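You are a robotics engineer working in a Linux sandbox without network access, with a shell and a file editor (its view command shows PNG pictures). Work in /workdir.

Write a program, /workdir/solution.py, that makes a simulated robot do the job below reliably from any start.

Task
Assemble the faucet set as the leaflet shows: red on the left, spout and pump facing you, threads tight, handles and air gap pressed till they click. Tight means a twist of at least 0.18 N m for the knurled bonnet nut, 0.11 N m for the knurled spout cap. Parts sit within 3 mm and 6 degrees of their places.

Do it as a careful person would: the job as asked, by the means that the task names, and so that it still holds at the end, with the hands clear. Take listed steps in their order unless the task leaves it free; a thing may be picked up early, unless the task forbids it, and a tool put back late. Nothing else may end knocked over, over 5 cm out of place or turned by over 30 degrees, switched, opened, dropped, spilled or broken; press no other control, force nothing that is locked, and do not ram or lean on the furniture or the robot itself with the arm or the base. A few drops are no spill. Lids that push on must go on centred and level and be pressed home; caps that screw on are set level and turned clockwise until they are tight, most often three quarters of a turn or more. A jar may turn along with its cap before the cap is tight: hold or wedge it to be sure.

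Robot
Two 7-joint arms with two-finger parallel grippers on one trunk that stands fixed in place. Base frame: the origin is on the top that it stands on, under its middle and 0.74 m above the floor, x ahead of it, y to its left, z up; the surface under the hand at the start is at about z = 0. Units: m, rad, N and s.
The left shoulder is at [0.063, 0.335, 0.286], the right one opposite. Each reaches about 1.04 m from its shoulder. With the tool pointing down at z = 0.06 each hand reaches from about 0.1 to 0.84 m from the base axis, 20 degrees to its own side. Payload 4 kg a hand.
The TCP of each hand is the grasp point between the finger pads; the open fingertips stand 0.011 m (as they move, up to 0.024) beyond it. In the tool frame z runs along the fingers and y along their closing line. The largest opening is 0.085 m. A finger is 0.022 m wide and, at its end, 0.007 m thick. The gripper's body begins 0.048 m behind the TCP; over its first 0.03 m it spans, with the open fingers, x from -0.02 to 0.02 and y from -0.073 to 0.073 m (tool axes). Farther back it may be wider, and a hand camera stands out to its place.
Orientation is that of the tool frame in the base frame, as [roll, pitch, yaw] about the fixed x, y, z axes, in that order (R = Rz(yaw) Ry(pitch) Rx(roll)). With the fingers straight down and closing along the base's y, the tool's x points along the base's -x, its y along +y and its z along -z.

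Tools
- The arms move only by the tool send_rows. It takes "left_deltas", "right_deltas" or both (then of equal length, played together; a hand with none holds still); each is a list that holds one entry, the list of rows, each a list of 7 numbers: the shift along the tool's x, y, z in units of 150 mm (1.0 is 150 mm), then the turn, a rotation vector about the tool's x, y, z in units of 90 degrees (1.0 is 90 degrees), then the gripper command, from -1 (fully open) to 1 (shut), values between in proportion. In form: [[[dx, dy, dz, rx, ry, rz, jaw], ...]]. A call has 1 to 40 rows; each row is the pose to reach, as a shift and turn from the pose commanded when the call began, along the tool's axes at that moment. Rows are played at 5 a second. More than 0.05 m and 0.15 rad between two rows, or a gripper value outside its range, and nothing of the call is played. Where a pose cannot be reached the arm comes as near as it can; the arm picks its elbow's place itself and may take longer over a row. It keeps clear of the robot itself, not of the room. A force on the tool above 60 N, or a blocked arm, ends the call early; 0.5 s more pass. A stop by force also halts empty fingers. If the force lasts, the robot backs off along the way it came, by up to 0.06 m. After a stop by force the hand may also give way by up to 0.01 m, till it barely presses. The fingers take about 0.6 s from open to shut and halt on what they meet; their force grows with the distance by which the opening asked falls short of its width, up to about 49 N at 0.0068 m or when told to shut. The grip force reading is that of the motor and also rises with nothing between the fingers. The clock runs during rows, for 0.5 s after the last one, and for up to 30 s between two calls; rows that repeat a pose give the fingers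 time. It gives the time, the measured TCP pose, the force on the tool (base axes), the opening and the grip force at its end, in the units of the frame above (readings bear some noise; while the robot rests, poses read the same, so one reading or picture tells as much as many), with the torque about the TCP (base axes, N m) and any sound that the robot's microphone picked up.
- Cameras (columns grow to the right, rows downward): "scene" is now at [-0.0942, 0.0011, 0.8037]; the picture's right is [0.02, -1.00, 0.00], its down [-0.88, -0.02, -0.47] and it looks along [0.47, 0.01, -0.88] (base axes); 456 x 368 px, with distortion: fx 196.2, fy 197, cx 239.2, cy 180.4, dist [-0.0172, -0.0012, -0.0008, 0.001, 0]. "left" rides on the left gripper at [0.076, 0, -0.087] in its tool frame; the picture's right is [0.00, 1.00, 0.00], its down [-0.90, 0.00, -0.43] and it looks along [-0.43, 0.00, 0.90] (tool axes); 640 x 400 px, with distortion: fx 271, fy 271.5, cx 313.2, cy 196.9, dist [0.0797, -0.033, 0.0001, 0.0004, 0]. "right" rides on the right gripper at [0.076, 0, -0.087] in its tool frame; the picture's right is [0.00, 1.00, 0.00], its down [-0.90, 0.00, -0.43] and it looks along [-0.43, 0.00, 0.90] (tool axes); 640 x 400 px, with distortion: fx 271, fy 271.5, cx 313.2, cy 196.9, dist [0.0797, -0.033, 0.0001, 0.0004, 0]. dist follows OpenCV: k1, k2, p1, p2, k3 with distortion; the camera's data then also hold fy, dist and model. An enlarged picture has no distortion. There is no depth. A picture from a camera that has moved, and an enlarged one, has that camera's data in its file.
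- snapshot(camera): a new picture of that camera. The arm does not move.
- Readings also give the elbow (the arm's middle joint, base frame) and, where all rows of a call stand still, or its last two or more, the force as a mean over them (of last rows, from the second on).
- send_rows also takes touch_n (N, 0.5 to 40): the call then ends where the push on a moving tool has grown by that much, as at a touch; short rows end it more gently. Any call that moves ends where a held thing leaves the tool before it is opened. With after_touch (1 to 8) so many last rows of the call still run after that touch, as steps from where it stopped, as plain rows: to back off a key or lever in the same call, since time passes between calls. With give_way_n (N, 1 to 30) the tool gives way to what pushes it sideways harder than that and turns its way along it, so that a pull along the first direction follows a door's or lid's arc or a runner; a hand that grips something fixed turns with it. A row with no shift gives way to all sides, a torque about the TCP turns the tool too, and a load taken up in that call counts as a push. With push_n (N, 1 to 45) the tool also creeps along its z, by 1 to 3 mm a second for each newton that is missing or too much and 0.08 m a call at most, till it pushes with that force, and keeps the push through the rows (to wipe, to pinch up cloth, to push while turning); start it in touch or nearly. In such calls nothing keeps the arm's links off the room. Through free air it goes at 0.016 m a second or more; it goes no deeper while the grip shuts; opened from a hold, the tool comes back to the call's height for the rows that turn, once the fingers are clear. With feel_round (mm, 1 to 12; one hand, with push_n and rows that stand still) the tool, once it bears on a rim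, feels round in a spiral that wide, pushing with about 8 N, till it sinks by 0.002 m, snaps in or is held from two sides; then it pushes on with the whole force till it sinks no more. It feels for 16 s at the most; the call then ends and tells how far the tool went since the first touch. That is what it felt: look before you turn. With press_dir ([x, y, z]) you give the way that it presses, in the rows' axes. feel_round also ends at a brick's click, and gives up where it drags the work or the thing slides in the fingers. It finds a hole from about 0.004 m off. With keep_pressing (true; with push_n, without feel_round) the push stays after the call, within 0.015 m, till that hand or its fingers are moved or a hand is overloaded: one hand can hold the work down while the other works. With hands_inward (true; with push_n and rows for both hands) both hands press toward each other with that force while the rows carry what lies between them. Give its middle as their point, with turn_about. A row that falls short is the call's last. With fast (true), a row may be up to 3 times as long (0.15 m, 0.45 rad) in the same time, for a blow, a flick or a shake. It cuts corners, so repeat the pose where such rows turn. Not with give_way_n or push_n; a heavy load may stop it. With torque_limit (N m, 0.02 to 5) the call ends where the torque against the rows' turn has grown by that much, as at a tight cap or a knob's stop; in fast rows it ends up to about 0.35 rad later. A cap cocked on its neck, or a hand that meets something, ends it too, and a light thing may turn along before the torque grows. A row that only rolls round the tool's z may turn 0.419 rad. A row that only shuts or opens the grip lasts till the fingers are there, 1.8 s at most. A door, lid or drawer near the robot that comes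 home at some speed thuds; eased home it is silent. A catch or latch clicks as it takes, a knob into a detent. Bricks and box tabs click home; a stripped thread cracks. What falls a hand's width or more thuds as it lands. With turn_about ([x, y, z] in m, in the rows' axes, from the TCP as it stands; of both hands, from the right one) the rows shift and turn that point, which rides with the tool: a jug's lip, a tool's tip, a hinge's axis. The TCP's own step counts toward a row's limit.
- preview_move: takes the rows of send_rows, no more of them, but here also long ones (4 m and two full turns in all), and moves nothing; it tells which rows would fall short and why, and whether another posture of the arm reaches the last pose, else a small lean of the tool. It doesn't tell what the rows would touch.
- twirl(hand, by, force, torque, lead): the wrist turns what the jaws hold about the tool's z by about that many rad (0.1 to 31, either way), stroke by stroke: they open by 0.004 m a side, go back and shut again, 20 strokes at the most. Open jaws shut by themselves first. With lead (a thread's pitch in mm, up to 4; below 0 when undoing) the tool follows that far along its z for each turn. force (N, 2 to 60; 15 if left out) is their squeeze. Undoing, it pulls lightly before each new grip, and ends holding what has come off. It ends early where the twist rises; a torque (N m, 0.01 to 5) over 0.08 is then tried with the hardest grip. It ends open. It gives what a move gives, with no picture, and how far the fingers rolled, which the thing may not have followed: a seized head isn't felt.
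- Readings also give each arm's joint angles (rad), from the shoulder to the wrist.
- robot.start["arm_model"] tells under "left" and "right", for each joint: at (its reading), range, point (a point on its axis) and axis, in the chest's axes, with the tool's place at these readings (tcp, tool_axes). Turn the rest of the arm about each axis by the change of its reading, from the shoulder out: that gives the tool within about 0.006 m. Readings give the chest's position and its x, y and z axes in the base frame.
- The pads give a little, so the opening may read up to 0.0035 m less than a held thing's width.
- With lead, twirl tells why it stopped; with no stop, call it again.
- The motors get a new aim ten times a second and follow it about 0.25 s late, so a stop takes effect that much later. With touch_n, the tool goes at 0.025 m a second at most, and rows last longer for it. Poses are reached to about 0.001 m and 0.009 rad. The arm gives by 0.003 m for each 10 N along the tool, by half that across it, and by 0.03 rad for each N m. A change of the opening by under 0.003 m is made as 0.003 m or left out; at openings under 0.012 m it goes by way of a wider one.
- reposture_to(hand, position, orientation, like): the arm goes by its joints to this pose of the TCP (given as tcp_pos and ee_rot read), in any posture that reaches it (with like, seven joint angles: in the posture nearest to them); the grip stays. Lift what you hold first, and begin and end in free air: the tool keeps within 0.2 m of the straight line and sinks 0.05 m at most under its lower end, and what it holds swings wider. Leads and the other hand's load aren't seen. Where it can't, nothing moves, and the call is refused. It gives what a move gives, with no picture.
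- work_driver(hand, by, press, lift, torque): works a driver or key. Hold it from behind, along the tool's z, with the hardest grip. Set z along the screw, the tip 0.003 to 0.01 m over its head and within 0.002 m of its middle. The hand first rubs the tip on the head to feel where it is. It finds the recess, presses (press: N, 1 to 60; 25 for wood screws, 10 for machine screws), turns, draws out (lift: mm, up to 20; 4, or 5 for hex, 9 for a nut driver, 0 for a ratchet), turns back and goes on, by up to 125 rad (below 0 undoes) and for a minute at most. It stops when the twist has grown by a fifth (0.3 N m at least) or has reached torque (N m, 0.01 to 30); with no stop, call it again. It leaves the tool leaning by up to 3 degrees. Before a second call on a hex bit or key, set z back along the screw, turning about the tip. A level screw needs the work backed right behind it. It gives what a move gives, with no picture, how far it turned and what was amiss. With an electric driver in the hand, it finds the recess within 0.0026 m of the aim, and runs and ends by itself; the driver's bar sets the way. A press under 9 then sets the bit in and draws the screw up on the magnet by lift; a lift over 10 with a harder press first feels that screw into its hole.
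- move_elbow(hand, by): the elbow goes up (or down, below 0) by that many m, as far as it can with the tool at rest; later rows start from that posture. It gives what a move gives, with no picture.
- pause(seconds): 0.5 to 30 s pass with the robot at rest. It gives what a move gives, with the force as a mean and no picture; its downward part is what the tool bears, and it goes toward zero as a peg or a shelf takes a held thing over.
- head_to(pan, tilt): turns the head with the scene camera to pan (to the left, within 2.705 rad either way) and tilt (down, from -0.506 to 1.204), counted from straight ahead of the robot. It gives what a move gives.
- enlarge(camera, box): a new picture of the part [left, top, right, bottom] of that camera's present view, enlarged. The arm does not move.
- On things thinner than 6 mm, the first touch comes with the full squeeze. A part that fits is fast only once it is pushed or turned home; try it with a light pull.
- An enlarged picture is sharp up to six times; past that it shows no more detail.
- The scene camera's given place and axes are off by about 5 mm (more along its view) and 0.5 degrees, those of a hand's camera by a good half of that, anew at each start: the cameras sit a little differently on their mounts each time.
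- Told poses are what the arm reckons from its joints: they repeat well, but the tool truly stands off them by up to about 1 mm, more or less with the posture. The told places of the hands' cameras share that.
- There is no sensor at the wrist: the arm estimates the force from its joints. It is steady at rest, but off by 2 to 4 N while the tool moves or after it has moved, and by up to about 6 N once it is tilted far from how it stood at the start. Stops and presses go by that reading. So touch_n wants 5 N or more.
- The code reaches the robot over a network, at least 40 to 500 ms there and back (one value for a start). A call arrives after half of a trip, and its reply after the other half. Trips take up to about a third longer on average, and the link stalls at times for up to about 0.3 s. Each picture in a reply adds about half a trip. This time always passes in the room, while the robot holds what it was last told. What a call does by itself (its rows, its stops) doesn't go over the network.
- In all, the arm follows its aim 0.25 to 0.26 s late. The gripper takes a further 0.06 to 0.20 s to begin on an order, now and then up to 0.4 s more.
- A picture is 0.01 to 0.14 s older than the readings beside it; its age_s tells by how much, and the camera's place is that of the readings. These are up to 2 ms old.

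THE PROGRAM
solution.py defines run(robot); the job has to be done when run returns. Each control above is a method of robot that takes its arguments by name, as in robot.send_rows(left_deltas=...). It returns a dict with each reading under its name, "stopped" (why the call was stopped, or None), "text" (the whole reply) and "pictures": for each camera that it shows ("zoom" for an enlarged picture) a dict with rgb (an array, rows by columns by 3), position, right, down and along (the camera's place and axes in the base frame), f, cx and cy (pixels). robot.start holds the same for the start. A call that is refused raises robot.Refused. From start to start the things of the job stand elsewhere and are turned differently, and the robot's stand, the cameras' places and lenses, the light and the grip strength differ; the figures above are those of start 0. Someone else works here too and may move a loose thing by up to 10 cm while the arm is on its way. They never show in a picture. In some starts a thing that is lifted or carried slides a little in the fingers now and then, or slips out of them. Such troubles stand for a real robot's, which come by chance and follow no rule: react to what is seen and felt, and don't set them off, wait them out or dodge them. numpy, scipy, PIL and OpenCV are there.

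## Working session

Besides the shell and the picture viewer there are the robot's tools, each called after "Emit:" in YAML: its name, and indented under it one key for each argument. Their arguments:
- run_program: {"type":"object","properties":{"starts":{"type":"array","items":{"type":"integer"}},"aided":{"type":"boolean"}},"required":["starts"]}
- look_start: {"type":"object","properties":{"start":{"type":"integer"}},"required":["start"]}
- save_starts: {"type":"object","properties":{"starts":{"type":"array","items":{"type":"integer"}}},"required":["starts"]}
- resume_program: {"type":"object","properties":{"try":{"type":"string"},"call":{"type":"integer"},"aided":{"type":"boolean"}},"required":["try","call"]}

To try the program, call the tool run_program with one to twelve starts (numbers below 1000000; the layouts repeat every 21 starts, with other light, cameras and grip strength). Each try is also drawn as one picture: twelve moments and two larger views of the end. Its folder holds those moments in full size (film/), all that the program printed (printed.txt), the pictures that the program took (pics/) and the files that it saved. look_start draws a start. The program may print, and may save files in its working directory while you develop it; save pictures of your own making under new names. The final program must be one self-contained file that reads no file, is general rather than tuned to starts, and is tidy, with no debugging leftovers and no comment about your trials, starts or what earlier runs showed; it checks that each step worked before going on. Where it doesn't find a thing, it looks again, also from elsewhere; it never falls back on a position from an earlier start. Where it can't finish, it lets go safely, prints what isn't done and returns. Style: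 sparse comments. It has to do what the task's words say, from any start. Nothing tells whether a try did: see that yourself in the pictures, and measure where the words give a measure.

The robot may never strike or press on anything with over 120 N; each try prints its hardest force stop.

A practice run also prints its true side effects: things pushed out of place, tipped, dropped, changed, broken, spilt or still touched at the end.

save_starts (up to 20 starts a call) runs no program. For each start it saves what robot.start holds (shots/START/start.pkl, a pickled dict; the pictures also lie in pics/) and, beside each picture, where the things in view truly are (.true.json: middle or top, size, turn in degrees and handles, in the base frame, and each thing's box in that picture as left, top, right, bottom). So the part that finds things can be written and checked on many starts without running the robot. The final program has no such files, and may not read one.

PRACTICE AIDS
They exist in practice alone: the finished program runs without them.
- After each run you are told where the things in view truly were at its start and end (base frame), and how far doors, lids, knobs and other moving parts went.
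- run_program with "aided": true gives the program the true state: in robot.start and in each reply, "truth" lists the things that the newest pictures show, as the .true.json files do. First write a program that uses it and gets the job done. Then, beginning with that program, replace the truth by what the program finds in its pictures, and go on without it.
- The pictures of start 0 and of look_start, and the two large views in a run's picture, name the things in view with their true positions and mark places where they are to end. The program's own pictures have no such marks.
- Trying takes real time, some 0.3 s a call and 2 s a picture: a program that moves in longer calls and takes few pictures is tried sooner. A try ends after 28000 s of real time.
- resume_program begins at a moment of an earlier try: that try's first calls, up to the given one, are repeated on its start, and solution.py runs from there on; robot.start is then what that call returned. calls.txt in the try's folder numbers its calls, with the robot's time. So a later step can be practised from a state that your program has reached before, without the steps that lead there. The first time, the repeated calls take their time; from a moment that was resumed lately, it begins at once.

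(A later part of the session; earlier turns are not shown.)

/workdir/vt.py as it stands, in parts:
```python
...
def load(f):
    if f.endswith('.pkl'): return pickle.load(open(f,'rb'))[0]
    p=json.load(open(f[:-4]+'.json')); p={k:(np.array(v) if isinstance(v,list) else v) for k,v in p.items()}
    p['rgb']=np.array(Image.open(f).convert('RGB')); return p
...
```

```bash
cd /workdir && cat src/70_fitter.py
```

```text
# ---------------------------------------------------------------- the job

PITCH = 1.5


class Fitter(Worker):
    def __init__(self, robot):
        super().__init__(robot)
        self.done = []
        self.aimed = None       # the arm and tool pose of the present attempt

    def approach(self, part, seat):
        """Brings a hand close over the part, looking as it goes, until a plan fits what it sees."""
        bench, stuck = self.bench, 0
        for _ in range(8):
            if part.pose is None or bench.under(part.middle) and not self.examine(part):
                self.seek(part)
            move, hidden = bench.plan(part, seat), bench.under(part.middle)
            if move.cost == np.inf:
                stuck += self.spot(self.peer(part.points(0.008), part), part)
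                if stuck > 1 and seat and (other := bench.neighbour(part)):
                    self.move_aside(other)
                continue
            arm, before, self.aimed = move.arm, part.pose, (move.arm, move.take.tool)
            self.travel(arm, move.take.hover, move.take.posture)
            if (hidden or self.spot(arm, part)) and (move := bench.follow(move, part, before)):
                before, rise = part.pose, np.clip(part.points()[:, 2].max() - move.take.tool[2, 3], 0, 0.04) + 0.02
                arm.jaws(move.take.opening)
                arm.go(shift(z=rise) @ move.take.entry, step=0.025)
                if (hidden or self.confirm(arm, part)) and (move := bench.follow(move, part, before)):
                    return move
            bench.misses.append(self.aimed)
        part.lose(refute=True)
        raise Trouble('there is no way to take it')

    def reach_in(self, arm, tool):
        arm.aim = arm.pose
        if not arm.feel(self.bench.entry(tool, arm.opening)[0], tool):
            raise Trouble('the fingers met something on the way down')

    def draw_back(self, arm):
        arm.line(self.bench.entry(arm.aim, arm.opening)[0], step=0.012)

    def fetch(self, part, seat=True):
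        """Takes the part up or, where it has no room for that, pushes it to where it has more."""
        move = self.approach(part, seat)
        arm, part.handled = move.arm, True
        arm.jaws(move.take.opening)
        self.reach_in(arm, move.take.tool)
        if not move.width:
            start = arm.pose
            part.pushes += ((part.middle, unit(move.slide)),)
            arm.feel(pose(move.slide) @ arm.aim, step=0.003, force=12)
            part.pose = pose((arm.pose - start)[:3, 3] - unit(move.slide) * 0.006) @ part.pose
            arm.line(pose(-unit(move.slide) * 0.004) @ arm.aim, step=0.004)
            self.draw_back(arm)
            return move
        if part.nestle and move.seats:
            arm.line(pose(part.pose[:3, 2] * part.nestle * MM) @ arm.aim)
        if abs(arm.jaws(0) - move.width) > 0.0045:
            raise Trouble('the fingers did not get it')
        across = (inv(arm.pose) @ move.take.tool)[1, 3]
        arm.load, arm.held, arm.shown = part, shift(y=-across) @ inv(arm.pose) @ part.pose, None
        arm.go(shift(z=0.004) @ arm.aim, step=0.004)
        if move.slide.any() and not arm.feel(pose(move.slide) @ arm.aim, force=12):
            self.release(arm, move.take.opening)
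            raise Trouble('it is caught under the deck')
        arm.go(shift(z=0.035) @ arm.aim, step=0.012)
        self.sight_load(arm)
        return move

    def move_aside(self, part):
        move = self.fetch(part, seat=False)
        if move.width:
            self.lay_down(move.arm)

    def carry(self, arm, goals, rise):
        """Takes the load over the best of the goals; gives that goal and the opening to let go with."""
        put = self.bench.put(arm, self.bench.relief(arm.load), inv(arm.held), arm.width, goals, rise)
        if put.cost == np.inf:
            raise Trouble('it cannot be put there as it sits in the fingers')
        self.aimed, hover = (arm, put.tool), at_height(put.tool, put.hover[2, 3])
        q = arm.links.inverse(hover, put.posture, 1.0)[0]
        self.travel(arm, *((put.hover, put.posture) if q is None else (hover, q)))
        return put.tool @ arm.held, put.opening

    def release(self, arm, opening):
        part, arm.load = arm.load, None
        if part:
            part.pose = arm.pose @ arm.held
        arm.jaws(opening)
        self.draw_back(arm)

    def lay_down(self, arm):
        part = arm.load
        for _ in range(3):
            planned = arm.held
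            goal, opening = self.carry(arm, self.bench.layings(part, self.bench.relief(part), planned), PUT_RISE)
            try:
                self.sight_load(arm)
            except Trouble:
                break
            if near(planned, arm.held, 0.004, 6 * DEG):
                break
        arm.feel(part.shape.standing(goal, -0.008) @ inv(arm.held), step=0.003, force=7)
        self.release(arm, opening)
        part.pose = part.settled(part.pose, 0)

    def line_up(self, arm, part, goal):
        """Lowers the load by eye to just over its way in; gives the goal as seen, or None if the load slid."""
        planned, error = arm.held, pose()
        height = self.bench.place(part)[2, 3] + (part.entry + 6) * MM
        for doubt in (1.5, 0.6, 0.4, 0.4):
            self.sight_load(arm)
            if not near(planned, arm.held, 0.004, 6 * DEG):
                return None
            error = self.sight_place(arm, part, error, doubt)
            above = at_height(error @ goal, height)
            if near(part.pose, above, 0.0025, 2 * DEG):
                break
            arm.go(shift(z=0.015) @ above @ inv(arm.held), step=0.02)
            arm.feel(above @ inv(arm.held))
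        return error @ goal

    def peck(self, arm):
        """Sets the load down lightly round about what stops it, until it finds its way in."""
        stop = arm.pose
        for i in range(1, 70):
            aside = pose(turn(EZ, 2.4 * i)[:3, 0] * 0.00062 * np.sqrt(i + 2)) @ stop
            arm.play([at_height(arm.aim, stop[2, 3] + 0.002)] + [shift(z=up * MM) @ aside for up in (2, 2, 0, -2.4, -2.4)])
            if arm.pose[2, 3] < stop[2, 3] - 0.0009:
                return True
        return False

    def sink(self, arm, part, goal):
        """Lowers the load onto its place, giving way to what guides it; tells whether it got there."""
        home, tool = self.bench.place(part)[2, 3], goal @ inv(arm.held)
        let_fall = goal[2, 3] > home + 0.003
        slack = max(min((part.entry - part.stands_off) / 2, 6), part.sinks) * MM

        def excess():
            return (arm.pose @ arm.held)[2, 3] - max(goal[2, 3] + 0.003, home + part.stands_off * MM + slack)

        start, calm, bottom = arm.pose, arm.force, tool[2, 3] - (0 if let_fall else 0.003)
        arm.aim, planned, goals = start, arm.held, [at_height(tool, start[2, 3] - 0.004)]
        for _ in range(6):
            if arm.feel(*goals, at_height(tool, bottom), step=0.0025, force=6) and let_fall:
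                break
            before, goals = excess(), []
            arm.push(9)
            side = (arm.force - calm) * [1, 1, 0]
            if excess() > 0:
                self.sight_load(arm)
            if excess() <= 0 or not near(planned, arm.held, np.inf, 4 * DEG):
                break
            if np.linalg.norm(side) > 3.5:
                arm.line(pose(side * 0.00015 + EZ * 0.001) @ arm.aim)
            elif excess() > before - 0.002 and not self.peck(arm):
                break
            tool = arm.aim
        if let_fall and excess() <= 0:
            arm.feel(shift(z=home - 0.002 - (arm.aim @ arm.held)[2, 3]) @ arm.aim, step=0.0015, force=6)
        self.sight_load(arm)
        if excess() <= 0:
            return True
        arm.aim = stop = arm.pose
        if not arm.feel(at_height(arm.aim, start[2, 3] + 0.01), force=20) and part.torque:
            # It has caught its thread, and so is on.
            arm.line(stop)
            return True
        self.sight_load(arm)
        return False

    def duck(self, arm, part):
        """Opens wide and lowers the hand, so that what juts out over a finger comes off it and is not dragged along."""
        relief, arm.load = self.bench.relief(part), None
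        if part.sinks:
            # With its load eased, the arm does not spring down as the fingers open.
            arm.line(shift(z=0.001) @ arm.pose)
        hand = hand_points(arm.jaws(0.052))
        room = -max(relief.sunk(apply(T, hand), 0.002) for T in (arm.aim, self.bench.entry(arm.aim, arm.opening)[0]))
        arm.feel(shift(z=-np.clip(room - 0.002, 0, 0.02)) @ arm.aim, step=0.003, force=7)
        ways = [arm.aim @ shift(z=-far) for far in (0.09, 0.07, 0.05, 0.035)]
        arm.feel(next((T for T in ways if relief.sunk(apply(T, hand), 0.002) < 0), ways[-1]))

    def seat(self, arm, part):
        bench, blocked = self.bench, 0
        for _ in range(5):
            goal, opening = self.carry(arm, bench.seatings(part, bench.relief(part)), part.entry * MM + PUT_RISE)
            goal = self.line_up(arm, part, goal)
            if goal is None:
                continue
            if self.sink(arm, part, goal):
                x, y, _ = np.abs(apply(arm.held, part.shape.hull())).T
                if ((x < 0.03) & (y > arm.width / 2 + 0.012)).any():
                    self.duck(arm, part)
                else:
                    self.release(arm, opening)
                part.pose = bench.seated(part, part.stands_off * MM)
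                return self.check(part, part.stands_off, arm)
            blocked += 1
            if blocked == 2:
                break
        raise Trouble('it does not go on')

    def inspect(self, part, high=0.0, arm=None):
        """Tells whether the part is seen to sit on its place, at most so many mm too high."""
        place, swivels = self.bench.place(part), part.order == 1
        for arm in (None if swivels else arm, None):
            box = box_around(part.points(0.01), 0.025 if swivels else 0.008)
            view = self.look(arm or self.overlook(part.middle, 0.24), box, part)
            frame, start = pose(place[:3, 3] + EZ * (part.middle - place[:3, 3])), part.pose
            if part.order:
                start = start @ turn(EZ, swivel(view, part, frame))
            trials = [(start, spreads(1.5, 1.5, 1.5, 0.7, 0.7, 3)), (start, spreads(4, 4, 4, 5, 5, 8))]
            trials += [(shift(z=rise) @ start, spreads(4, 4, 4, 6, 6, 10)) for rise in (0.008, 0.016)]
            seen = match(view, part.shape, trials, frame, 0.12)
            there, off = seen.plausible() and seen.weight > 2.5, apply(seen.pose @ inv(place), frame[:3, 3]) - frame[:3, 3]
            if there and np.less([np.hypot(*off[:2]), off[2], lean_of(seen.pose)], [0.006, (high + 3) * MM, 4 * DEG]).all():
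                part.pose = seen.pose
                part.pose = self.bench.seated(part, high * MM)
                return True
        if there:
            part.pose = seen.pose
        return False

    def check(self, part, high=0.0, arm=None):
        part.fitted = self.inspect(part, high, arm)
        if not part.fitted:
            raise Trouble('it does not sit right')

    def come_over(self, part, grips, way=()):
        """Brings a hand over the fitted part, for a grip with room to lead it that way; gives the tool's goal."""
        bench, options = self.bench, []
        relief = bench.relief(part)
        for arm, grip, S in itertools.product(self.arms, grips, part.twins):
            stances = [bench.stance(arm, relief, T @ S @ grip.tool, grip.width, 0.08, (0.005,)) for T in (part.pose, *way)]
            cost = max(stance.cost for stance in stances) + grip.cost + (arm is not self.active)
            if cost < np.inf:
                options.append((cost + 0.2 * np.abs(stances[0].posture - arm.joints).sum(), arm, stances[0]))
        if not options:
            raise Trouble('there is no room to get at it')
        _, arm, stance = min(options, key=lambda option: option[0])
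        self.aimed = arm, stance.tool
        self.travel(arm, stance.hover, stance.posture)
        error = self.sight_place(arm, part)
        arm.jaws(stance.opening)
        arm.go(shift(z=0.005) @ error @ stance.entry, step=0.02)
        return arm, error, error @ stance.tool

    def screw(self, part, by):
        """Screws the part down or, below 0, up; tells whether it got tight and how far the fingers rolled."""
        grip = cheapest(part.grips)
        grip = dataclasses.replace(grip, tool=shift(z=0.002) @ grip.tool)
        arm, _, tool = self.come_over(part, [grip], [part.pose @ turn(EZ, angle) for angle in (1, -1)])
        self.reach_in(arm, tool)
        rolled = 0
        for _ in range(4 if by > 0 else 1):
            arm.call('twirl', hand=arm.name, by=by, force=20, torque=part.torque * (1 if by > 0 else 3),
                     lead=np.sign(by) * PITCH)
            rolled += abs(self.cell.reading.get('fingers rolled', 0))
            if tight := 'rose to the torque' in self.cell.reading['text']:
                break
        self.release(arm, grip.width + 0.012)
        return tight, rolled

    def tighten(self, part):
        tight, rolled = self.screw(part, 30)
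        part.pose = self.bench.seated(part)
        if not tight:
            self.check(part, part.stands_off, self.active)
            raise Trouble('it does not get tight')
        if rolled < 10 and not self.inspect(part, 0, self.active):
            self.screw(part, -22)
            part.fitted = False
            raise Trouble('it jammed on its thread')

    def press(self, part):
        tips = Grip(shift(z=part.shape.hull()[:, 2].max()) @ downward() @ shift(z=-tip_reach(0)), 0, 0, True)
        arm, _, tool = self.come_over(part, [tips])
        arm.feel(shift(z=-0.01) @ tool, step=0.003, force=7)
        for force in (30, 45):
            if not self.cell.clicked:
                arm.push(force)
        if not self.cell.clicked:
            arm.line(shift(z=-0.018) @ arm.aim, step=0.001)
        arm.aim = arm.pose
        arm.line(shift(z=0.045) @ arm.aim, step=0.015)
        arm.jaws(OPEN)
        part.pose = self.bench.seated(part)
        if not self.cell.clicked:
            self.check(part, part.stands_off, arm)
            raise Trouble('it did not click')

    def guide(self, part, *goals):
        """Takes hold of the part where it sits and leads it through the goals."""
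        way = [blend(a, b, t) for a, b in zip((part.pose, *goals), goals) for t in np.linspace(0.05, 1, 20)]
        arm, error, tool = self.come_over(part, [grip for grip in part.grips if grip.seats], way[::-7])
        self.reach_in(arm, tool)
        width, grip = arm.jaws(0), inv(error @ part.pose) @ tool
        arm.play([error @ T @ grip for T in way], touch_n=12)
        part.pose = arm.pose @ inv(grip)
        self.release(arm, width + 0.01)
        part.pose = self.bench.seated(part, part.stands_off * MM)
        self.check(part, part.stands_off, arm)

    def face(self, part):
        """Swivels the part until it stands as in the leaflet; tells whether that was needed."""
        for turned in range(4):
            angle = wrap(yaw_of(self.bench.place(part)) - yaw_of(part.pose), 2 * np.pi / part.order)
            if abs(angle) < 3 * DEG:
                return turned > 0
            self.guide(part, part.pose @ turn(EZ, angle))
        raise Trouble('it does not turn as the leaflet shows')

    def mend_socket(self, part):
        """Sees to it that the part's socket still sits in its hole; if the two lean there, leads them upright."""
        bench, socket, place = self.bench, part.socket, self.bench.place(part)
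        if part.pose is not None and near(part.pose, place, 0.05, np.inf):
            part.lose()
        if part.pose is None and (seen := self.sight_leaning(part)) is not None:
            part.pose, socket.pose, socket.fitted = seen, bench.place(socket), True
            rise = seen[2, 3] - place[2, 3] - 0.003
            if lean_of(seen) < 4 * DEG and rise < 0:
                return self.check(part)
            return self.guide(part, bench.seated(part, rise), bench.seated(part, -0.006))
        socket.fitted = socket.fitted and self.inspect(socket)
        if not socket.fitted:
            self.install(socket)

    def install(self, part):
        if part.fitted and part.order == 1:
            self.check(part)
        if part.socket and part.handled and not part.fitted:
            self.mend_socket(part)
        for _ in range(5):
            if part.fitted:
                break
            move = self.fetch(part)
            self.cell.clicked = False
            if move.seats:
                self.seat(move.arm, part)
            elif move.width:
                self.lay_down(move.arm)
        if not part.fitted:
            raise Trouble('it cannot be taken in a way that fits')
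        if part.order == 1 or part.order == 4 and not self.cell.clicked:
            self.face(part)
        if part.torque:
            self.tighten(part)
        if part.clicks and not self.cell.clicked:
            self.press(part)

    def review(self):
        """Looks the finished faucet over and turns back what has swung aside."""
        named = {part.name: part for part in self.bench.parts}
        if not self.inspect(named['spout']):
            raise Trouble('the spout is not seen in its place')
        if self.face(named['spout']):
            self.tighten(named['spout cap'])
        self.install(named['soap pump'])

    def let_go(self):
        """Frees the hand at work, laying down what it holds or looking where that has fallen."""
        arm = self.active
        if arm is None or self.bench.pose is None:
            return
        part = arm.load
        if part and arm.width > 0.003:
            self.lay_down(arm)
            return
        self.release(arm, min(arm.width + 0.01, OPEN))
        if part and np.hypot(*(part.pose - self.bench.place(part))[:2, 3]) < 0.05:
            part.pose = guess = self.bench.seated(part, part.stands_off * MM)
            part.fitted = self.inspect(part, part.stands_off)
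            if part.pose is not guess:
                return
        if part:
            part.lose()

    def persist(self, name, step, *arguments):
        """Tries a step until it has worked, clearing up after each failure."""
        for attempt in range(9):
            try:
                if attempt:
                    self.let_go()
                step(*arguments)
                self.done.append(name)
                return
            except Exception as trouble:
                print(f'{name}: {trouble}')
                self.bench.misses += [self.aimed] * (self.aimed is not None)
                self.aimed = None
        raise Trouble(f'gave up on the {name}')

    def give_up(self):
        """Lays down what a hand still holds or, failing that, lowers it until it touches and lets go."""
            self.let_go()
        for arm in [arm for arm in self.arms if arm.load]:
            with contextlib.suppress(Trouble):
                arm.feel(at_height(arm.aim, 0))
            self.release(arm, min(arm.width + 0.01, OPEN))

    def clear_hands(self):
        for arm in sorted(self.arms, key=lambda arm: arm is not self.active):
            self.park(arm)

    def work(self):
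        steps = [('survey', self.survey), *[(part.name, self.install, part) for part in self.bench.parts],
                 ('last look', self.review)]
        try:
            self.persist('start', self.clear_hands)
            for step in steps:
                self.persist(*step)
        except Trouble as trouble:
            print(f'Not done, since it {trouble}:', ', '.join(name for name, *_ in steps if name not in self.done))
            self.give_up()
        with contextlib.suppress(Trouble):
            self.persist('end', self.clear_hands)


def run(robot):
    Fitter(robot).work()
```

```bash
cd /workdir && cat src/50_bench.py
```

```text
# ---------------------------------------------------------------- the bench and plans on it

CELL, CORNER, CELLS = 0.002, np.array([-0.2, -1.0]), (600, 1000)
ROOF = 0.064                # the deck's underside
LEVELS = (0, 0.084, 0.104)  # the tops of bench, deck and deck plate
TAKE_RISE, PUT_RISE = 0.14, 0.06
TAKE_GAPS = (0.007, 0.0035)


def cells(points):
    at = np.clip(((points[..., :2] - CORNER) / CELL).astype(int), 0, np.array(CELLS) - 1)
    return at[..., 0], at[..., 1]


def disc(radius):
    return cv2.getStructuringElement(cv2.MORPH_ELLIPSE, (2 * round(radius / CELL) + 1,) * 2)


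class Relief:
    """The height of everything on the bench, also widened by several margins."""
    MARGINS = (0, 0.002, 0.004, 0.008, 0.014, 0.024)
    PRICES = (np.inf, 16, 6, 2.5, 0.8, 0.25, 0)

    def __init__(self, ground, points):
        self.ground, self.points = ground, points
        self.layers = self.widened(points)
        self.top = self.layers[0]

    def widened(self, points):
        top = self.ground.copy()
        np.maximum.at(top, cells(points), points[:, 2].astype(np.float32))
        return [cv2.dilate(top, disc(margin)) for margin in self.MARGINS]

    def floors(self):
        """The layers of what is lower than the deck."""
        return self.widened(self.points[self.points[:, 2] < ROOF - 0.0005])

    def sunk(self, points, margin):
        return (self.layers[self.MARGINS.index(margin)][cells(points)] - points[..., 2]).max(initial=-1)

    def touching(self, points):
        return (self.layers[1][cells(points)] > points[..., 2]).sum()

    def hides(self, points, eye):
        """The share of the points that is hidden from the eye."""
        rays = points + unit(eye - points) * np.arange(0.008, 0.2, 0.003)[:, None, None]
        at, z = cells(rays), rays[..., 2]
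        return ((self.layers[1][at] > z) & ((self.floors[1][at] > z) | (z > ROOF))).any(0).mean()

    def meets_forearm(self, arm, q):
        forearm = np.linspace(*arm.links.forward(q)[1][1:], 8)[:, None] + circle(1, 1) * 0.035 - EZ * 0.05
        return self.sunk(forearm, 0.024) > 0

    def price(self, points, tucked=False):
        """The price of the least margin round the points; tucked ones may be under the deck."""
        at, z = cells(points), points[..., 2] - 0.001
        for i, margin in enumerate(self.MARGINS):
            clear = self.layers[i][at] < z
            if tucked:
                clear |= (self.floors[i][at] < z) & (z < ROOF - 0.003 - margin)
            if not clear.all():
                return self.PRICES[i]
        return 0


@dataclasses.dataclass
class Stance:
    """A tool pose to work at, with the poses and posture to come from."""
    cost: float = np.inf
    tool: np.ndarray = None
    entry: np.ndarray = None
    hover: np.ndarray = None
    posture: np.ndarray = None
    opening: float = OPEN


@dataclasses.dataclass
class Move:
    """A way to take a part and slide it free; with a width of 0, to push it with shut fingers."""
    cost: float = np.inf
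    arm: Arm = None
    width: float = 0.0
    take: Stance = None
    slide: np.ndarray = None
    seats: bool = False


def cheapest(options):
    return min(options, key=lambda option: option.cost, default=Stance())


class Bench:
    def __init__(self, arms):
        self.arms, self.parts, self.pose = arms, catalogue(), None
        self.valve, self.deck, self.jig = valve_shape(), deck_shape(), jig_shape()
        self.misses = []    # arms with tool poses at which something went wrong
        axes = [c + CELL * (np.arange(n) + 0.5) for c, n in zip(CORNER, CELLS)]
        self.grid = np.stack(np.meshgrid(*axes, 0, indexing='ij'), -1)[:, :, 0].astype(np.float32)
        self.bare, self.cluttered = np.zeros((2, *CELLS), bool)
        feet = [np.zeros(3)] + [arm.links.shoulder for arm in arms]
        away = np.min([np.linalg.norm(self.grid[..., :2] - foot[:2], axis=2) for foot in feet], axis=0)
        self.body, self.shaded = Relief((away < 0.048) * np.float32(0.36), -EZ[None]), away < 0.1

    def place(self, part):
        return self.pose @ shift(0, *np.array(part.place) * MM) @ turn(EZ, part.facing)

    def seated(self, part, rise=0.0):
        """The part's pose, put straight over its place but turned as it is."""
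        return pose(self.place(part)[:3, 3] + EZ * rise) @ turn(EZ, yaw_of(part.pose))

    def things(self, *without):
        fixed = [(shape, self.pose) for shape in (self.valve, self.deck, self.jig) if self.pose is not None]
        return fixed + [(p.shape, p.pose) for p in self.parts if p not in without and p.pose is not None]

    def covers(self, points, margin=0.0):
        """Whether the points are over the bench."""
        return (np.abs(apply(inv(self.pose), points)[..., :2]) < np.array([0.44, 0.64]) - margin).all(-1)

    def under(self, points):
        """Which of the points are under the deck, or nearly."""
        return (np.abs(apply(inv(self.pose), points)) < (0.066, 0.226, ROOF)).all(-1)

    def levels(self, point):
        """The heights on which a part at this point may lie."""
        x, y = np.abs(apply(inv(self.pose), point)[:2])
        return LEVELS[:1 + (x < 0.063 and y < 0.223) + (x < 0.031 and y < 0.133)]

    def level(self, part):
        return min(self.levels(part.middle), key=lambda level: abs(level - part.points()[:, 2].min()))

    def locate(self, part, T):
        if not part.order:
            x = inv(T)[:3, :3] @ (EX if abs(T[2, 2]) > 0.95 else np.cross(EZ, T[:3, 2]))
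            T = T @ turn(EZ, np.arctan2(x[1], x[0]))
        part.pose, footprint = T, np.zeros(CELLS, np.uint8)
        footprint[cells(part.points())] = 1
        self.cluttered &= cv2.dilate(footprint, disc(0.012)) == 0

    def amid_clutter(self, points):
        """Whether the points lie on an unknown thing that is much bigger than they are."""
        labels, at = ndimage.label(self.cluttered)[0], cells(points)
        counts = np.bincount(labels[at], minlength=2)
        label = counts[1:].argmax() + 1
        return counts[label] > 0.5 * len(points) and (labels == label).sum() > 4 * len(set(zip(*at)))

    def note(self, view):
        """Marks where the view shows bare bench, and where something that is no known thing."""
        at, _, inside = view.pixels(self.grid)
        known = np.minimum(view.robot, view.depths(self.things()))
        k = 2 * int(0.004 * view.f / view.eye[2, 3]) + 1
        inside &= (cv2.erode(known, np.ones((k, k), np.uint8))[at] > 8) & self.covers(self.grid)
        wood = view.colours[WOOD][at] > 0.4
        steep = np.linalg.norm(self.grid[..., :2] - view.eye[:2, 3], axis=2) < 0.5 * view.eye[2, 3]
        self.cluttered[inside] = (~wood & (steep | ~self.bare))[inside]
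        self.bare[inside] = ~self.cluttered[inside]

    def clutter(self):
        """Heights for unknown things: those that hide the far edge are tall, and a wide one is the leaning leaflet."""
        if self.pose is None:
            return np.zeros(CELLS, np.float32)
        mask = cv2.morphologyEx((self.cluttered & ~self.shaded).astype(np.uint8), cv2.MORPH_OPEN, disc(0.006))
        mask = ndimage.binary_fill_holes(mask).astype(np.uint8)
        _, labels, stats, _ = cv2.connectedComponentsWithStats(mask)
        wide = (stats[labels, cv2.CC_STAT_WIDTH] * CELL > 0.25) & (mask > 0)
        run = np.zeros(CELLS, np.float32)
        for i in np.flatnonzero(wide.any(1)):
            run[i] = wide[i] * (CELL + ndimage.maximum_filter1d(run[i - 1], 2 * (i % 2) + 1))
        tall = np.isin(labels, labels[(mask > 0) & ~self.covers(self.grid + EX * 0.02)])
        return np.select([wide, tall], [np.minimum(0.02 + 2.3 * run, 0.29), 0.29], mask * 0.08).astype(np.float32)

    def relief(self, without=None, columns=True):
        points = [apply(T, shape.skin[:, :3]) for shape, T in self.things(without)]
        return Relief(np.maximum(self.body.top * columns, self.clutter()), np.vstack(points + [-EZ]))

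    def room(self, relief, height):
        """How good each cell is to work at: far from all that is higher than height, and in easy reach."""
        taken = (relief.top > height) | ~self.covers(self.grid, 0.03)
        room = np.minimum(cv2.distanceTransform((~taken).astype(np.uint8), cv2.DIST_L2, 5) * CELL, 0.13)
        reach = np.array([np.linalg.norm(self.grid[..., :2] - arm.links.shoulder[:2], axis=2) for arm in self.arms])
        room -= 0.2 * np.maximum(0.22 - self.grid[..., 0], 0)
        return room - 0.3 * np.maximum(np.abs(reach - 0.47) - 0.14, 0).min(0) - 0.02 * reach.max(0)

    def entry(self, T, opening):
        """The pose from which the last of the way to T runs along the fingers, and whether it leads under the deck."""
        fingers = finger_shape(opening).hull(0.01)
        if T[2, 3] > ROOF + 0.02 or not self.under(apply(T, fingers)).any():
            return T @ shift(z=-0.035), False
        ways = [T @ shift(z=-depth) for depth in (0.035, 0.055, 0.075, 0.1)]
        return next((way for way in ways if not self.under(apply(way, fingers)).any()), ways[-1]), True

    def missed(self, arm, T):
        return sum(other is arm and near(T, miss, 0.03, 0.45) for other, miss in self.misses)

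    def stance(self, arm, relief, T, width, rise, gaps=(0.0035,)):
        """What it costs the arm to come down from rise above T and work there."""
        if T[2, 2] > 0.05:
            return Stance()
        options, (entry, tucked) = [], self.entry(T, min(width + 2 * gaps[0], OPEN) if width else 0)
        for room in gaps:
            hand = hand_points(opening := min(width + 2 * room, OPEN) if width else 0)
            price = relief.price(apply(T, hand), tucked)
            if price < np.inf:
                price = max(price, relief.price(apply((T + entry) / 2, hand), tucked), relief.price(apply(entry, hand)))
            options.append((price + 300 * (gaps[0] - room), opening))
        price, opening = min(options)
        q, strain = arm.links.inverse(T) if price < np.inf else (None, 0)
        if q is None or relief.meets_forearm(arm, q):
            return Stance()
        price += 0.6 * (np.pi - lean_of(T)) ** 2 + 20 * max(np.linalg.norm(T[:3, 3] - arm.links.shoulder) - 0.68, 0)
        price += 4 * self.missed(arm, T)
        inward = unit((arm.links.shoulder - T[:3, 3]) * [1, 1, 0])
        for nearer in (0, 0.04):
            hover = at_height(pose(inward * nearer) @ entry, T[2, 3] + rise)
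            above, more = arm.links.inverse(hover, q, 1.0)
            if above is not None and np.abs(above - q).max() < 1.0:
                return Stance(price + (strain + more) / 2 + 50 * nearer, T, entry, hover, above, opening)
        return Stance()

    def slides(self, part, relief):
        """The shifts, shortest first, after which the part can be lifted clear of the deck."""
        points, under = part.points(0.005), self.under
        if not under(points).any() or points[:, 2].min() > 0.015:
            return [np.zeros(3)]
        found = []
        for way in circle(1, 0.39):
            steps = np.outer(np.arange(0.01, 0.16, 0.005), way)
            paths = points + steps[:, None] + EZ * 0.004
            blocked = under(paths).any(1)
            if not blocked[-1]:
                count = np.argmin(blocked) + 2
                path = paths[:count][~under(paths[:count])]
                inward = np.diff(under(paths[:count]).sum(1)).max(initial=0) > 3
                if not inward and relief.sunk(path, 0.002) < 0:
                    found.append(steps[:count][-1])
        return sorted(found, key=np.linalg.norm)

    def take(self, arm, relief, part, T, grip, slides=(np.zeros(3),)):
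        best = cheapest(self.stance(arm, relief, T @ S @ grip.tool, grip.width, TAKE_RISE, TAKE_GAPS) for S in part.twins)
        for slide in slides if best.cost < np.inf else ():
            if relief.price(apply(pose(slide) @ best.tool, hand_points(grip.width))) < np.inf:
                return Move(grip.cost + best.cost, arm, grip.width, best, slide)
        return Move()

    def seatings(self, part, relief):
        """The poses in which the part may go on, each with the price of turning it afterwards."""
        place = self.place(part)
        found = [(0, place @ S) for S in part.twins]
        jutting = part.shape.hull()[np.linalg.norm(part.shape.hull()[:, :2], axis=1) > 0.03]
        for way in (1, -1) if part.order == 1 else ():
            yaws = itertools.takewhile(lambda yaw: relief.sunk(apply(place @ turn(EZ, yaw), jutting), 0.008) < 0,
                                       way * np.arange(15, 166, 15) * DEG)
            found += [(2 + abs(yaw), place @ turn(EZ, yaw)) for yaw in list(yaws)[1::2]]
        return found + [(price + 1, shift(z=part.sinks * MM) @ T) for price, T in found if part.sinks]

    def layings(self, part, relief, held=None):
        """Poses in which the part may be let go on the bench, each with the price of going on from it."""
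        found, merit = [], self.room(relief, 0)
        seaters = self.puts(part, relief, [grip for grip in part.grips if grip.seats], self.seatings(part, relief),
                            part.entry * MM + PUT_RISE)
        ways = [part.resting(rest) for rest in part.rests] + ([] if held is None else [downward() @ held])
        for _ in range(4):
            spot = self.grid[np.unravel_index(merit.argmax(), CELLS)].astype(float)
            merit[np.linalg.norm(self.grid - spot, axis=2) < 0.15] = -1
            for (i, T), yaw in itertools.product(enumerate(ways), np.arange(0, 2 * np.pi, np.pi / 4)):
                goal = part.shape.standing(pose(spot) @ turn(EZ, yaw) @ T)
                price = relief.price(apply(goal, part.shape.hull(0.008)) + EZ * 0.003)
                if price < 1:
                    onward = self.best_move(part, goal, relief, seaters).cost if i < len(part.rests) else np.inf
                    price += min(onward, 20 + 3 * lean_of(T) + 10 * (i == len(part.rests)))
                    twins = part.twins[::1 if part.order else 2] if 0.3 < lean_of(T) < 2.8 else [pose()]
                    found += [(price + 800 * rise, shift(z=rise) @ goal @ S) for S in twins
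                              for rise in ([0] if held is None else [0, 0.004, 0.012, 0.03])]
        return found

    def put(self, arm, relief, tool, width, goals, rise):
        best = Stance()
        for price, goal in sorted(goals, key=lambda option: option[0]):
            if price < best.cost:
                stance = self.stance(arm, relief, goal @ tool, width, rise)
                best = cheapest([best, dataclasses.replace(stance, cost=stance.cost + price)])
        return best

    def puts(self, part, relief, grips, goals, rise):
        """The arms and grips that get the part to one of the goals, the cheapest first."""
        found = [(self.put(arm, relief, grip.tool, grip.width, goals, rise).cost, arm, grip)
                 for arm, grip in itertools.product(self.arms, grips)]
        return sorted((option for option in found if option[0] < np.inf), key=lambda option: option[0] + option[2].cost)

    def best_move(self, part, T, relief, puts, slides=(np.zeros(3),)):
        best = Move()
        for price, arm, grip in puts:
            if price + grip.cost < best.cost:
                move = self.take(arm, relief, part, T, grip, slides)
                best = cheapest([best, dataclasses.replace(move, cost=move.cost + price)])
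        return best

    def pushers(self, part, way, aside):
        """Poses of the shut hand behind the part, or in one of its holes, for a push that way."""
        points, middle = part.points(0.004), part.middle * [1, 1, 0] + aside * np.cross(EZ, way)
        across = (points - middle) @ np.cross(EZ, way)
        ahead = ((points - middle) @ way)[np.abs(across) < 0.006]
        if not len(ahead) or aside and np.ptp(across) < 0.06:
            return
        behind = ahead.min()
        leans = [pose()] + [turn(axis, lean * DEG) for axis in circle(1, 1) for lean in (15, 30, 45)]
        for side, lean in itertools.product(range(4), leans):
            T = lean @ downward(np.arctan2(way[1], way[0]) + side * np.pi / 2) @ shift(z=-tip_reach(0))
            T = shift(z=-apply(T, hand_points(0))[:, 2].min()) @ T
            for back, up in itertools.product((0.017, 0.026), (0.003, 0.007)):
                yield pose(middle + way * (behind - back) + EZ * up) @ T, back - 0.011
            for hook in part.hooks if lean_of(lean) == 0 and lean_of(part.pose) < 0.1 else ():
                yield pose(apply(part.pose, hook) * [1, 1, 0] + EZ * 0.014) @ T, 0

    def nudges(self, part, relief, aside):
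        """Pushes with shut fingers, so far aside of its middle, priced by the room that they leave the part."""
        everything, room, points = self.relief(), self.room(relief, 0.03), part.points(0.004) + EZ * 0.002

        def gain(step):
            return room[cells(points + step)].mean() - room[cells(points)].mean()

        for way in circle(1, 0.39):
            steps = list(itertools.takewhile(lambda step: relief.touching(points + step) <= relief.touching(points),
                                             np.outer(np.arange(0.015, 0.24, 0.01), way)))
            tried = sum(np.linalg.norm(part.middle - at) < 0.015 and way @ other > 0.7 for at, other in part.pushes)
            push, drag = (max(some, key=gain, default=0 * way) for some in (steps[:7], steps))
            for (T, run_up), arm in itertools.product(self.pushers(part, way, aside) if gain(drag) > 0.004 else (), self.arms):
                take = self.stance(arm, everything if run_up else relief, T, 0, TAKE_RISE)
                for step in np.outer((1, 0.75, 0.5), push if run_up else drag) if take.cost < np.inf else ():
                    stroke = step + way * run_up
                    price = relief.price(apply(T, hand_points(0)) + np.linspace(0 * way, stroke, 10)[:, None])
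                    if price < np.inf and gain(step) > 0.003 and arm.links.inverse(pose(stroke) @ T)[0] is not None:
                        yield Move(take.cost + price + 6 * tried - 150 * gain(step), arm, 0, take, stroke)

    def plan(self, part, seat=True):
        """The best way to take the part to its place or, failing that, to a better one on the bench."""
        relief = self.relief(part)
        slides = self.slides(part, relief)
        grips = [grip for grip in part.grips
                 if any(self.take(arm, relief, part, part.pose, grip, slides).cost < np.inf for arm in self.arms)]
        puts = self.puts(part, relief, [grip for grip in grips if grip.seats and seat], self.seatings(part, relief),
                         part.entry * MM + PUT_RISE)
        best = dataclasses.replace(self.best_move(part, part.pose, relief, puts, slides), seats=True)
        if grips and best.cost > 12:
            puts = self.puts(part, relief, grips, self.layings(part, relief), PUT_RISE)
            move = self.best_move(part, part.pose, relief, puts, slides)
            best = move if move.cost + 6 < best.cost else best
        if best.cost < np.inf and best.take.cost < 15:
            return best
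        pushes = (cheapest(self.nudges(part, relief, aside * MM)) for aside in (0, 12, -12, 24, -24))
        return next((move for move in pushes if move.cost < np.inf), best)

    def neighbour(self, part):
        """The loose part that lies nearest to this one, if it is near enough to be in the way."""
        tree = cKDTree(part.points(0.006))
        gaps = {p: tree.query(p.points(0.006))[0].min() for p in self.parts
                if p is not part and p.pose is not None and not p.fitted}
        return min((p for p in gaps if gaps[p] < 0.07), key=gaps.get, default=None)

    def follow(self, move, part, before):
        """The move, adapted to where the part is now seen; None if it no longer suits."""
        tool = move.take.tool
        T = min((part.pose @ S @ inv(before) @ tool for S in part.twins), key=lambda T: gap(T, tool)[1])
        take = self.stance(move.arm, self.relief(part), T, move.width, TAKE_RISE, TAKE_GAPS)
        if near(T, tool, 0.02, 0.3) and take.cost < move.take.cost + (20 if near(T, tool, 0.003, 0.1) else 4):
            return dataclasses.replace(move, take=take)
        return None
```

```bash
cd /workdir && cat dev/trace.py | head -70; for r in runs/04[0-9]_start*/log.txt runs/050_start*/log.txt; do n=$(grep -c 'reposture_to' $r); [ $n -gt 0 ] && echo -n "$(basename $(dirname $r)):$n "; done; echo; for r in runs/047_start*/calls.txt runs/040_start*/calls.txt; do echo -n "$(grep -c reposture_to $r) "; done
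```

```text
import time, pickle, sys, traceback
np.set_printoptions(precision=1, suppress=True, linewidth=200)
LOG = open('log.txt', 'w'); T0 = time.time()
def say(*a): print(*a, file=LOG, flush=True)
def extra(d):
    return ' | '.join(l[:170] for l in d['text'].split('\n') if not l.startswith(('time_s', 'left_', 'right_', 'chest', 'head pan', 'left joints', 'right joints', 'stops so far')))
_call = Cell.call
def call(s, name, **kw):
    s.n = getattr(s, 'n', 0) + 1
    d = _call(s, name, **kw); e = extra(d)
    e = e.replace('the force on the tool changed by as much as was asked', 'touch').replace("; the commanded pose now lies on the row's line, as far along as the tool got", '')
    if name == 'enlarge': s.last = d['pictures']['zoom']
    elif e and e != 'every row is in reach' and name not in ('snapshot', 'head_to') or name == 'reposture_to': say('    >', s.n, name, *[f.name for f in traceback.extract_stack()[-5:-7:-1]], e[:330])
    return d
Cell.call = call
def truth_of(w, part, T=None, th=None):
    T = part.pose if T is None else T
    l = [t for t in th or w.cell.reading.get('truth') or [] if t['name'] == TN.get(part.name, part.name)]
    if not l or T is None: return None, ''
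    c = apply(T, true_mid(part))
    t = min(l, key=lambda t: np.linalg.norm(c - t['centre']))
    return t, 'err%s lean %.0f/%s' % ((c - t['centre']) / MM, lean_of(T) / DEG, t['tilt'])
_look = Worker.look
def look(w, arm, points, *ignored):
    v = _look(w, arm, points, *ignored); c = w.cell
    why = sys._getframe(1 + (sys._getframe(1).f_code.co_name == '<listcomp>')).f_code.co_name
    n = 'v%04d_%s' % (c.n, why); p = dict(c.last)
    cv2.imwrite(n + '.jpg', p.pop('rgb')[:, :, ::-1], [cv2.IMWRITE_JPEG_QUALITY, 97, cv2.IMWRITE_JPEG_SAMPLING_FACTOR, cv2.IMWRITE_JPEG_SAMPLING_FACTOR_444])
    p.update(cam=arm.name, tool=arm.pose, width=arm.width, truth=c.reading.get('truth'), deck=w.bench.pose, eye=v.eye, wood=c.wood[arm.name], joints=[a.joints for a in w.arms],
             parts={q.name: (q.pose, q.fitted) for q in w.bench.parts}, job=getattr(w, 'job', None), load=arm.load and arm.load.name, held=arm.held, shown=arm.shown, clutter=np.packbits([w.bench.bare, w.bench.cluttered]) if why in ('spot', 'scans', 'confirm') else None, ignored=[q.name for q in ignored])
    pickle.dump(p, open(n + '.pk', 'wb'))
    return v
Worker.look = look
def traced(cls, name, after=None):
    f = getattr(cls, name)
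    def g(w, *a, **k):
        M.clear(); r = f(w, *a, **k); say(w.cell.n, 't%.0f' % w.cell.reading['time_s'], name, after(w, r, *a) if after else ''); return r
    setattr(cls, name, g)
def tilt(T): return np.arccos(-T[2, 2]) / DEG
_match = match; M = []; _agree = agreement; A = [0]
def match(*a, **k): M.append(_match(*a, **k)); return M[-1]
def agreement(*a): A[0] = _agree(*a); return A[0]
def lk(): return 'like ' + ' / '.join('%.2f %.2f %.2f w%.1f #%d' % (m.edge, m.colour, m.share, m.weight, m.trial) for m in M[:1] + M[1:][-2:])
def true_at(w, part):
    t = truth_of(w, part, w.bench.place(part))[0]
    return t and 'TRUE %s yaw %s tilt %s z %s' % ((np.array(t['centre']) - w.F) / MM, t['yaw'], t['tilt'], t['foot_top_z'])
traced(Worker, 'find_deck', lambda w, r: ((w.bench.pose[:3, 3] - w.F) / MM, round(yaw_of(w.bench.pose) / DEG, 2), round(A[0], 2)))
traced(Worker, 'find_mount', lambda w, r, a: '%s %s %s %.2f' % (a.name, a.camera[:3, 3] / MM, rotvec(a.camera) / DEG, A[0]))
_sd = Worker.sight_deck
def sight_deck(w, a):
    for d in _sd(w, a): say('deck', a.name, (np.array(d[:2]) - w.F[:2]) / MM, '%.2f %.2f' % (d[2] / DEG, A[0])); yield d
Worker.sight_deck = sight_deck
traced(Worker, 'survey', lambda w, r: ' | '.join('%s %s' % (p.name, truth_of(w, p, None, w.cell.robot.start.get('truth'))[1][3:] if p.pose is not None else 'MISSING') for p in w.bench.parts))
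traced(Worker, 'peer', lambda w, a, P, *x: '%s slant %.0f at %s' % (a.name, np.arccos(unit(apply(a.pose, a.camera[:3, 3]) - P.mean(0))[2]) / DEG, (P.mean(0) - w.F) / MM))
traced(Worker, 'confirm', lambda w, r, a, p, *x: '%s %s %s' % (r, lk(), truth_of(w, p)[1]))
traced(Worker, 'seek', lambda w, r, p, *a: '%s %s %s' % (p.name, p.pose[:3, 3] / MM, truth_of(w, p)[1]))
traced(Worker, 'sight_place', lambda w, r, a, p, *x: 'shift %s %.2f' % (((r @ w.bench.place(p))[:3, 3] - w.bench.place(p)[:3, 3] + (w.bench.pose[:3, 3] - w.F) * w.F.any()) / MM, A[0]))
traced(Fitter, 'approach', lambda w, m, p, seat: ('' if seat else 'ASIDE ' + p.name) + '%s w%.0f open %.0f tilt %.0f cost %.1f %.1f seats %s at %s slide %s' % (m.arm.name, m.width / MM, m.take.opening / MM, tilt(m.take.tool), m.cost, m.take.cost, m.seats, m.take.tool[:3, 3] / MM, m.slide / MM))
traced(Fitter, 'lay_down')
traced(Fitter, 'duck', lambda w, r, a, p: 'tilt %.0f tcp z %.0f' % (tilt(a.pose), a.pose[2, 3] / MM))
traced(Fitter, 'peck', lambda w, r, a: r)
traced(Fitter, 'screw', lambda w, r, *a: r)
traced(Fitter, 'review')
traced(Fitter, 'reach_in', lambda w, r, a, T: 'miss %s' % ((a.pose - T)[:3, 3] / MM))
traced(Fitter, 'sink', lambda w, r, a, p, g: '%s tilt %.0f off %s F %s %s' % (r, tilt(a.pose), (p.pose - g)[:3, 3] / MM, a.read('wrist_force'), true_at(w, p)))
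_insp = Fitter.inspect
def inspect(w, p, *x):
    M.clear(); r = None
    try: r = _insp(w, p, *x); return r
    finally:
041_start157:5 041_start161:7 041_start163:7 041_start165:13 041_start167:5 042_start0:3 042_start9:4 043_start0:22 043_start1:4 043_start11:7 043_start13:12 043_start15:18 043_start2:6 043_start20:13 043_start3:2 043_start4:15 043_start5:9 043_start7:2 043_start9:6 044_start11:2 044_start15:5 044_start19:6 044_start2:10 044_start5:7 044_start9:9 045_start168:15 045_start169:4 045_start170:8 045_start171:5 045_start172:4 045_start173:7 045_start174:5 045_start175:6 045_start176:4 045_start177:4 045_start178:7 045_start179:6 046_start180:11 046_start181:5 046_start182:5 046_start183:4 046_start184:51 046_start185:8 046_start186:8 046_start187:9 046_start188:4 046_start189:11 046_start190:9 046_start191:9 050_start204:18 050_start205:10 050_start206:43 050_start207:28 050_start208:9 050_start209:29 050_start210:16 050_start211:18 050_start212:21 050_start213:13 050_start214:22 050_start215:14 
8 11 7 3 52 3 3 10 9 4 8 6 1 10 11 7 7 3 6 8 8 5 4 10 
```

```bash
cd /workdir && for r in 046_start180 046_start185 046_start189 045_start168; do echo == $r; grep -A1 'reposture_to' runs/$r/log.txt | grep -v -E '^--' | cut -c1-150 | grep -v preview_move | awk '/reposture_to/{printf "J%s ", $2; next} {print}' ; echo; done; grep -l 'reposture_to.*stopped' runs/0*/log.txt
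```

```text
== 046_start180
J8 11 t26 find_deck (array([-8.1,  4.9,  0. ]), np.float64(0.65), np.float64(0.7))
J19 deck left [-0.5 -0.7] -0.24 0.76
J46 deck right [0.3 0.2] 0.31 0.72
J69 70 t174 confirm True like 0.98 0.98 1.00 w8.4 #0 err[ 0.4 -0.1 -0.2] lean 0/0
J84 85 load w14.1 moved [-0. -0.  0.] [0. 0. 0.]  like 0.98 1.00 0.64 w7.6 #0 err[-0.1 -0.1 -0.8] lean 0/0
J146 147 load w55.9 moved [ 0. -0. -0.] [0. 0. 0.]  like 0.87 0.95 0.64 w9.6 #0 err[ 1.1  0.4 -0.5] lean 0/0
J162 166 t333 confirm True like 0.93 0.97 1.00 w8.9 #0 err[ 0.9 -0.  -0.1] lean 0/0
J206 207 t478 confirm True like 0.92 0.95 1.00 w7.8 #0 err[-0.6  0.  -0.1] lean 0/0
J222 223 load w40.3 moved [-0. -0.  0.] [0. 0. 0.]  like 0.94 0.92 0.97 w7.7 #0 err[-0.1 -0.2  0.1] lean 0/1
J252 253 t642 confirm True like 0.92 0.99 0.99 w9.1 #0 err[ 1.4 -0.5 -0.4] lean 3/3
J411 415 t1000 confirm True like 0.97 0.95 1.00 w8.2 #0 err[ 0.1  0.3 -0.3] lean 0/0

== 046_start185
J5 12 t30 find_deck (array([ 0.3, -5.6,  0. ]), np.float64(0.22), np.float64(0.69))
J65 J69 70 t182 confirm True like 0.98 0.98 1.00 w8.8 #0 err[ 1.1 -0.6 -0.2] lean 0/0
J150 151 load w56.0 moved [ 0. -0.  0.] [0. 0. 0.]  like 0.91 0.92 0.65 w10.8 #0 err[-0.1 -0.7  0.8] lean 0/1
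J257 258 t678 confirm True like 0.87 0.95 0.99 w8.3 #0 err[ 0.2 -0.  -0.4] lean 3/3
J331 335 t895 confirm True like 0.96 0.97 1.00 w10.9 #0 err[ 0.9 -0.4  0. ] lean 0/0
J392 393 load w58.0 moved [ 0. -0. -0.] [0. 0. 0.]  like 0.94 0.96 0.99 w10.2 #0 err[-0.3  0.6  0.3] lean 0/0
J563 564 load w25.6 moved [0. 0. 0.] [0. 0. 0.]  like 0.91 0.99 1.00 w8.8 #0 err[ 1.9 -0.8 -0.1] lean 0/0

== 046_start189
J23 deck left [-0.8  0.8] 0.39 0.75
J65 69 t188 confirm True like 0.95 0.98 1.00 w7.6 #0 err[ 1.   1.5 -0.3] lean 0/0
J200 204 t515 confirm True like 0.86 0.96 1.00 w7.4 #0 err[-0.2 -0.7 -0.2] lean 0/0
J251 252 t683 confirm True like 0.90 1.00 0.99 w9.3 #0 err[ 0.6  2.2 -0.5] lean 3/3
J285 289 t756 confirm False like 0.24 0.40 1.00 w-1.2 #0 / 0.30 0.42 1.00 w-1.1 #0 / 0.28 0.36 1.00 w-1.3 #0 err[ 71.6 706.8   0. ] lean 0/0
J375 376 load w58.0 moved [ 0. -0. -0.] [0. 0. 0.]  like 0.97 1.00 0.99 w9.6 #0 err[ 0.9  0.7 -0. ] lean 0/0
J405 406 t1075 confirm True like 0.94 0.99 1.00 w9.6 #0 err[ 0.5  2.7 -0.1] lean 0/0
J420 421 load w58.0 moved [ 0. -0.  0.] [0. 0. 0.]  like 0.95 0.99 0.99 w11.0 #0 err[-0.4  1.1  0.7] lean 0/0
J461 462 load w34.5 moved [-0.  0.  0.] [0. 0. 0.]  like 1.00 0.98 0.97 w8.0 #0 err[ 0.4  1.  -0.7] lean 0/1
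J533 534 load w42.5 moved [-0. -0.  0.] [0. 0. 0.]  like 0.98 0.93 0.99 w9.4 #0 err[ 0.1  0.6 -0.1] lean 0/0
J559 563 t1360 confirm True like 0.91 0.99 1.00 w7.8 #0 err[-1.1  0.  -0. ] lean 90/90

== 045_start168
J8 11 t25 find_deck (array([-5.2, -5.9,  0. ]), np.float64(0.36), np.float64(0.73))
J45 deck right [-0.5 -0.2] -0.06 0.67
J115 116 load w13.6 moved [-0.  0.  0.] [0. 0. 0.]  like 0.92 0.98 0.55 w6.1 #0 err[-0.1  1.1 -0.4] lean 0/0
J162 166 t313 confirm True like 0.86 0.94 1.00 w6.9 #0 err[-0.8  0.2 -0.1] lean 0/0
J206 210 t467 confirm True like 0.91 0.97 1.00 w8.4 #0 err[-1.7 -0.5 -0.1] lean 0/0
J312 335 t788 seek spout cap [ 630.6 -387.8   -0. ] err[ 1.6 -3.8 -0. ] lean 0/0
J339 340 t803 confirm True like 0.85 0.99 1.00 w6.6 #0 / 0.31 0.34 1.00 w-1.1 #0 / 0.31 0.34 1.00 w-1.0 #0 err[-0.9  0.3 -0. ] lean 0/0
J355 356 load w36.8 moved [ 0. -0.  0.] [0. 0. 0.]  like 0.97 0.96 1.00 w4.5 #0 err[-0.9 -0.9 -0.2] lean 0/0
J427 428 t1035 confirm True like 0.91 1.00 1.00 w8.4 #0 err[-0.7  0.3 -0.1] lean 0/0
J442 443 load w58.0 moved [ 0. -0.  0.] [0. 0. 0.]  like 0.96 0.99 0.99 w10.4 #0 err[-0.7  0.8  0.5] lean 0/0
J484 485 load w34.4 moved [ 0.  0. -0.] [0. 0. 0.]  like 0.99 0.98 0.96 w7.2 #0 err[-0.2 -0.8 -0.1] lean 0/0
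J511 512 t1169 confirm True like 0.92 1.00 1.00 w9.8 #0 / 0.54 0.86 1.00 w3.2 #0 err[-0.2  0.2 -0.1] lean 0/0
J526 527 load w38.0 moved [-0. -0.  0.] [0. 0. 0.]  like 0.98 0.95 0.96 w8.8 #0 err[-0.   0.3 -0.6] lean 0/0
J616 617 load w8.0 moved [-0. -0. -0.] [0. 0. 0.]  like 0.87 0.98 0.30 w4.0 #0 err[-0.2 -0.2 -3.3] lean 90/92
J657 658 inspect True like 0.70 1.00 1.00 w5.3 #0 / 0.72 1.00 1.00 w5.4 #0 off [-0.6 -1.1 -2.8] lean 0.1 yaw -147.3 TRUE [ 17. 205.  82.] yaw 149.0 tilt 0 

runs/050_start212/log.txt
```

```bash
cd /workdir; python3 - <<'E'
import pickle,glob,numpy as np
np.set_printoptions(precision=3,suppress=True)
for f in sorted(glob.glob('runs/050_start212/v09[0-5]*.pk')):
    p=pickle.load(open(f,'rb')); print(f[-18:],p['cam'],p['tool'][:3,3],p['tool'][:3,2],p['joints'][1])
E
```

```text
--
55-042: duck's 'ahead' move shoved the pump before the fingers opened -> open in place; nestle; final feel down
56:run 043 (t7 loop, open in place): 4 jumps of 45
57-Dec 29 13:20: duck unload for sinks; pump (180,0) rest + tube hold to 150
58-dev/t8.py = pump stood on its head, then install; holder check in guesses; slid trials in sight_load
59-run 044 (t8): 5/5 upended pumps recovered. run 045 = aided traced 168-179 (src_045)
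212/v0935_scans.pk right [ 0.242 -0.056  0.132] [ 0.141  0.31  -0.94 ] [-0.003  0.419 -1.155  2.44  -1.969 -0.38   2.173]
212/v0940_scans.pk right [ 0.478 -0.209  0.163] [-0.46  -0.266 -0.847] [0.346 0.843 0.002 1.189 0.094 1.662 0.162]
212/v0944_scans.pk right [ 0.588 -0.252  0.334] [ 0.223  0.004 -0.975] [ 0.234  0.372  0.106  1.332 -0.012  1.215 -0.136]
212/v0948_scans.pk right [ 0.47  -0.343  0.173] [-0.458  0.267 -0.848] [-0.084  0.754  0.166  1.344 -0.267  1.599 -0.218]
212/v0952_scans.pk right [ 0.369 -0.373  0.173] [-0.264  0.461 -0.847] [-0.25   0.517  0.281  1.831 -0.417  1.344 -0.307]
212/v0956_scans.pk right [ 0.195 -0.277  0.334] [-0.194  0.111 -0.975] [-0.08  -0.274 -0.119  2.018 -0.148  1.588  2.599]
```

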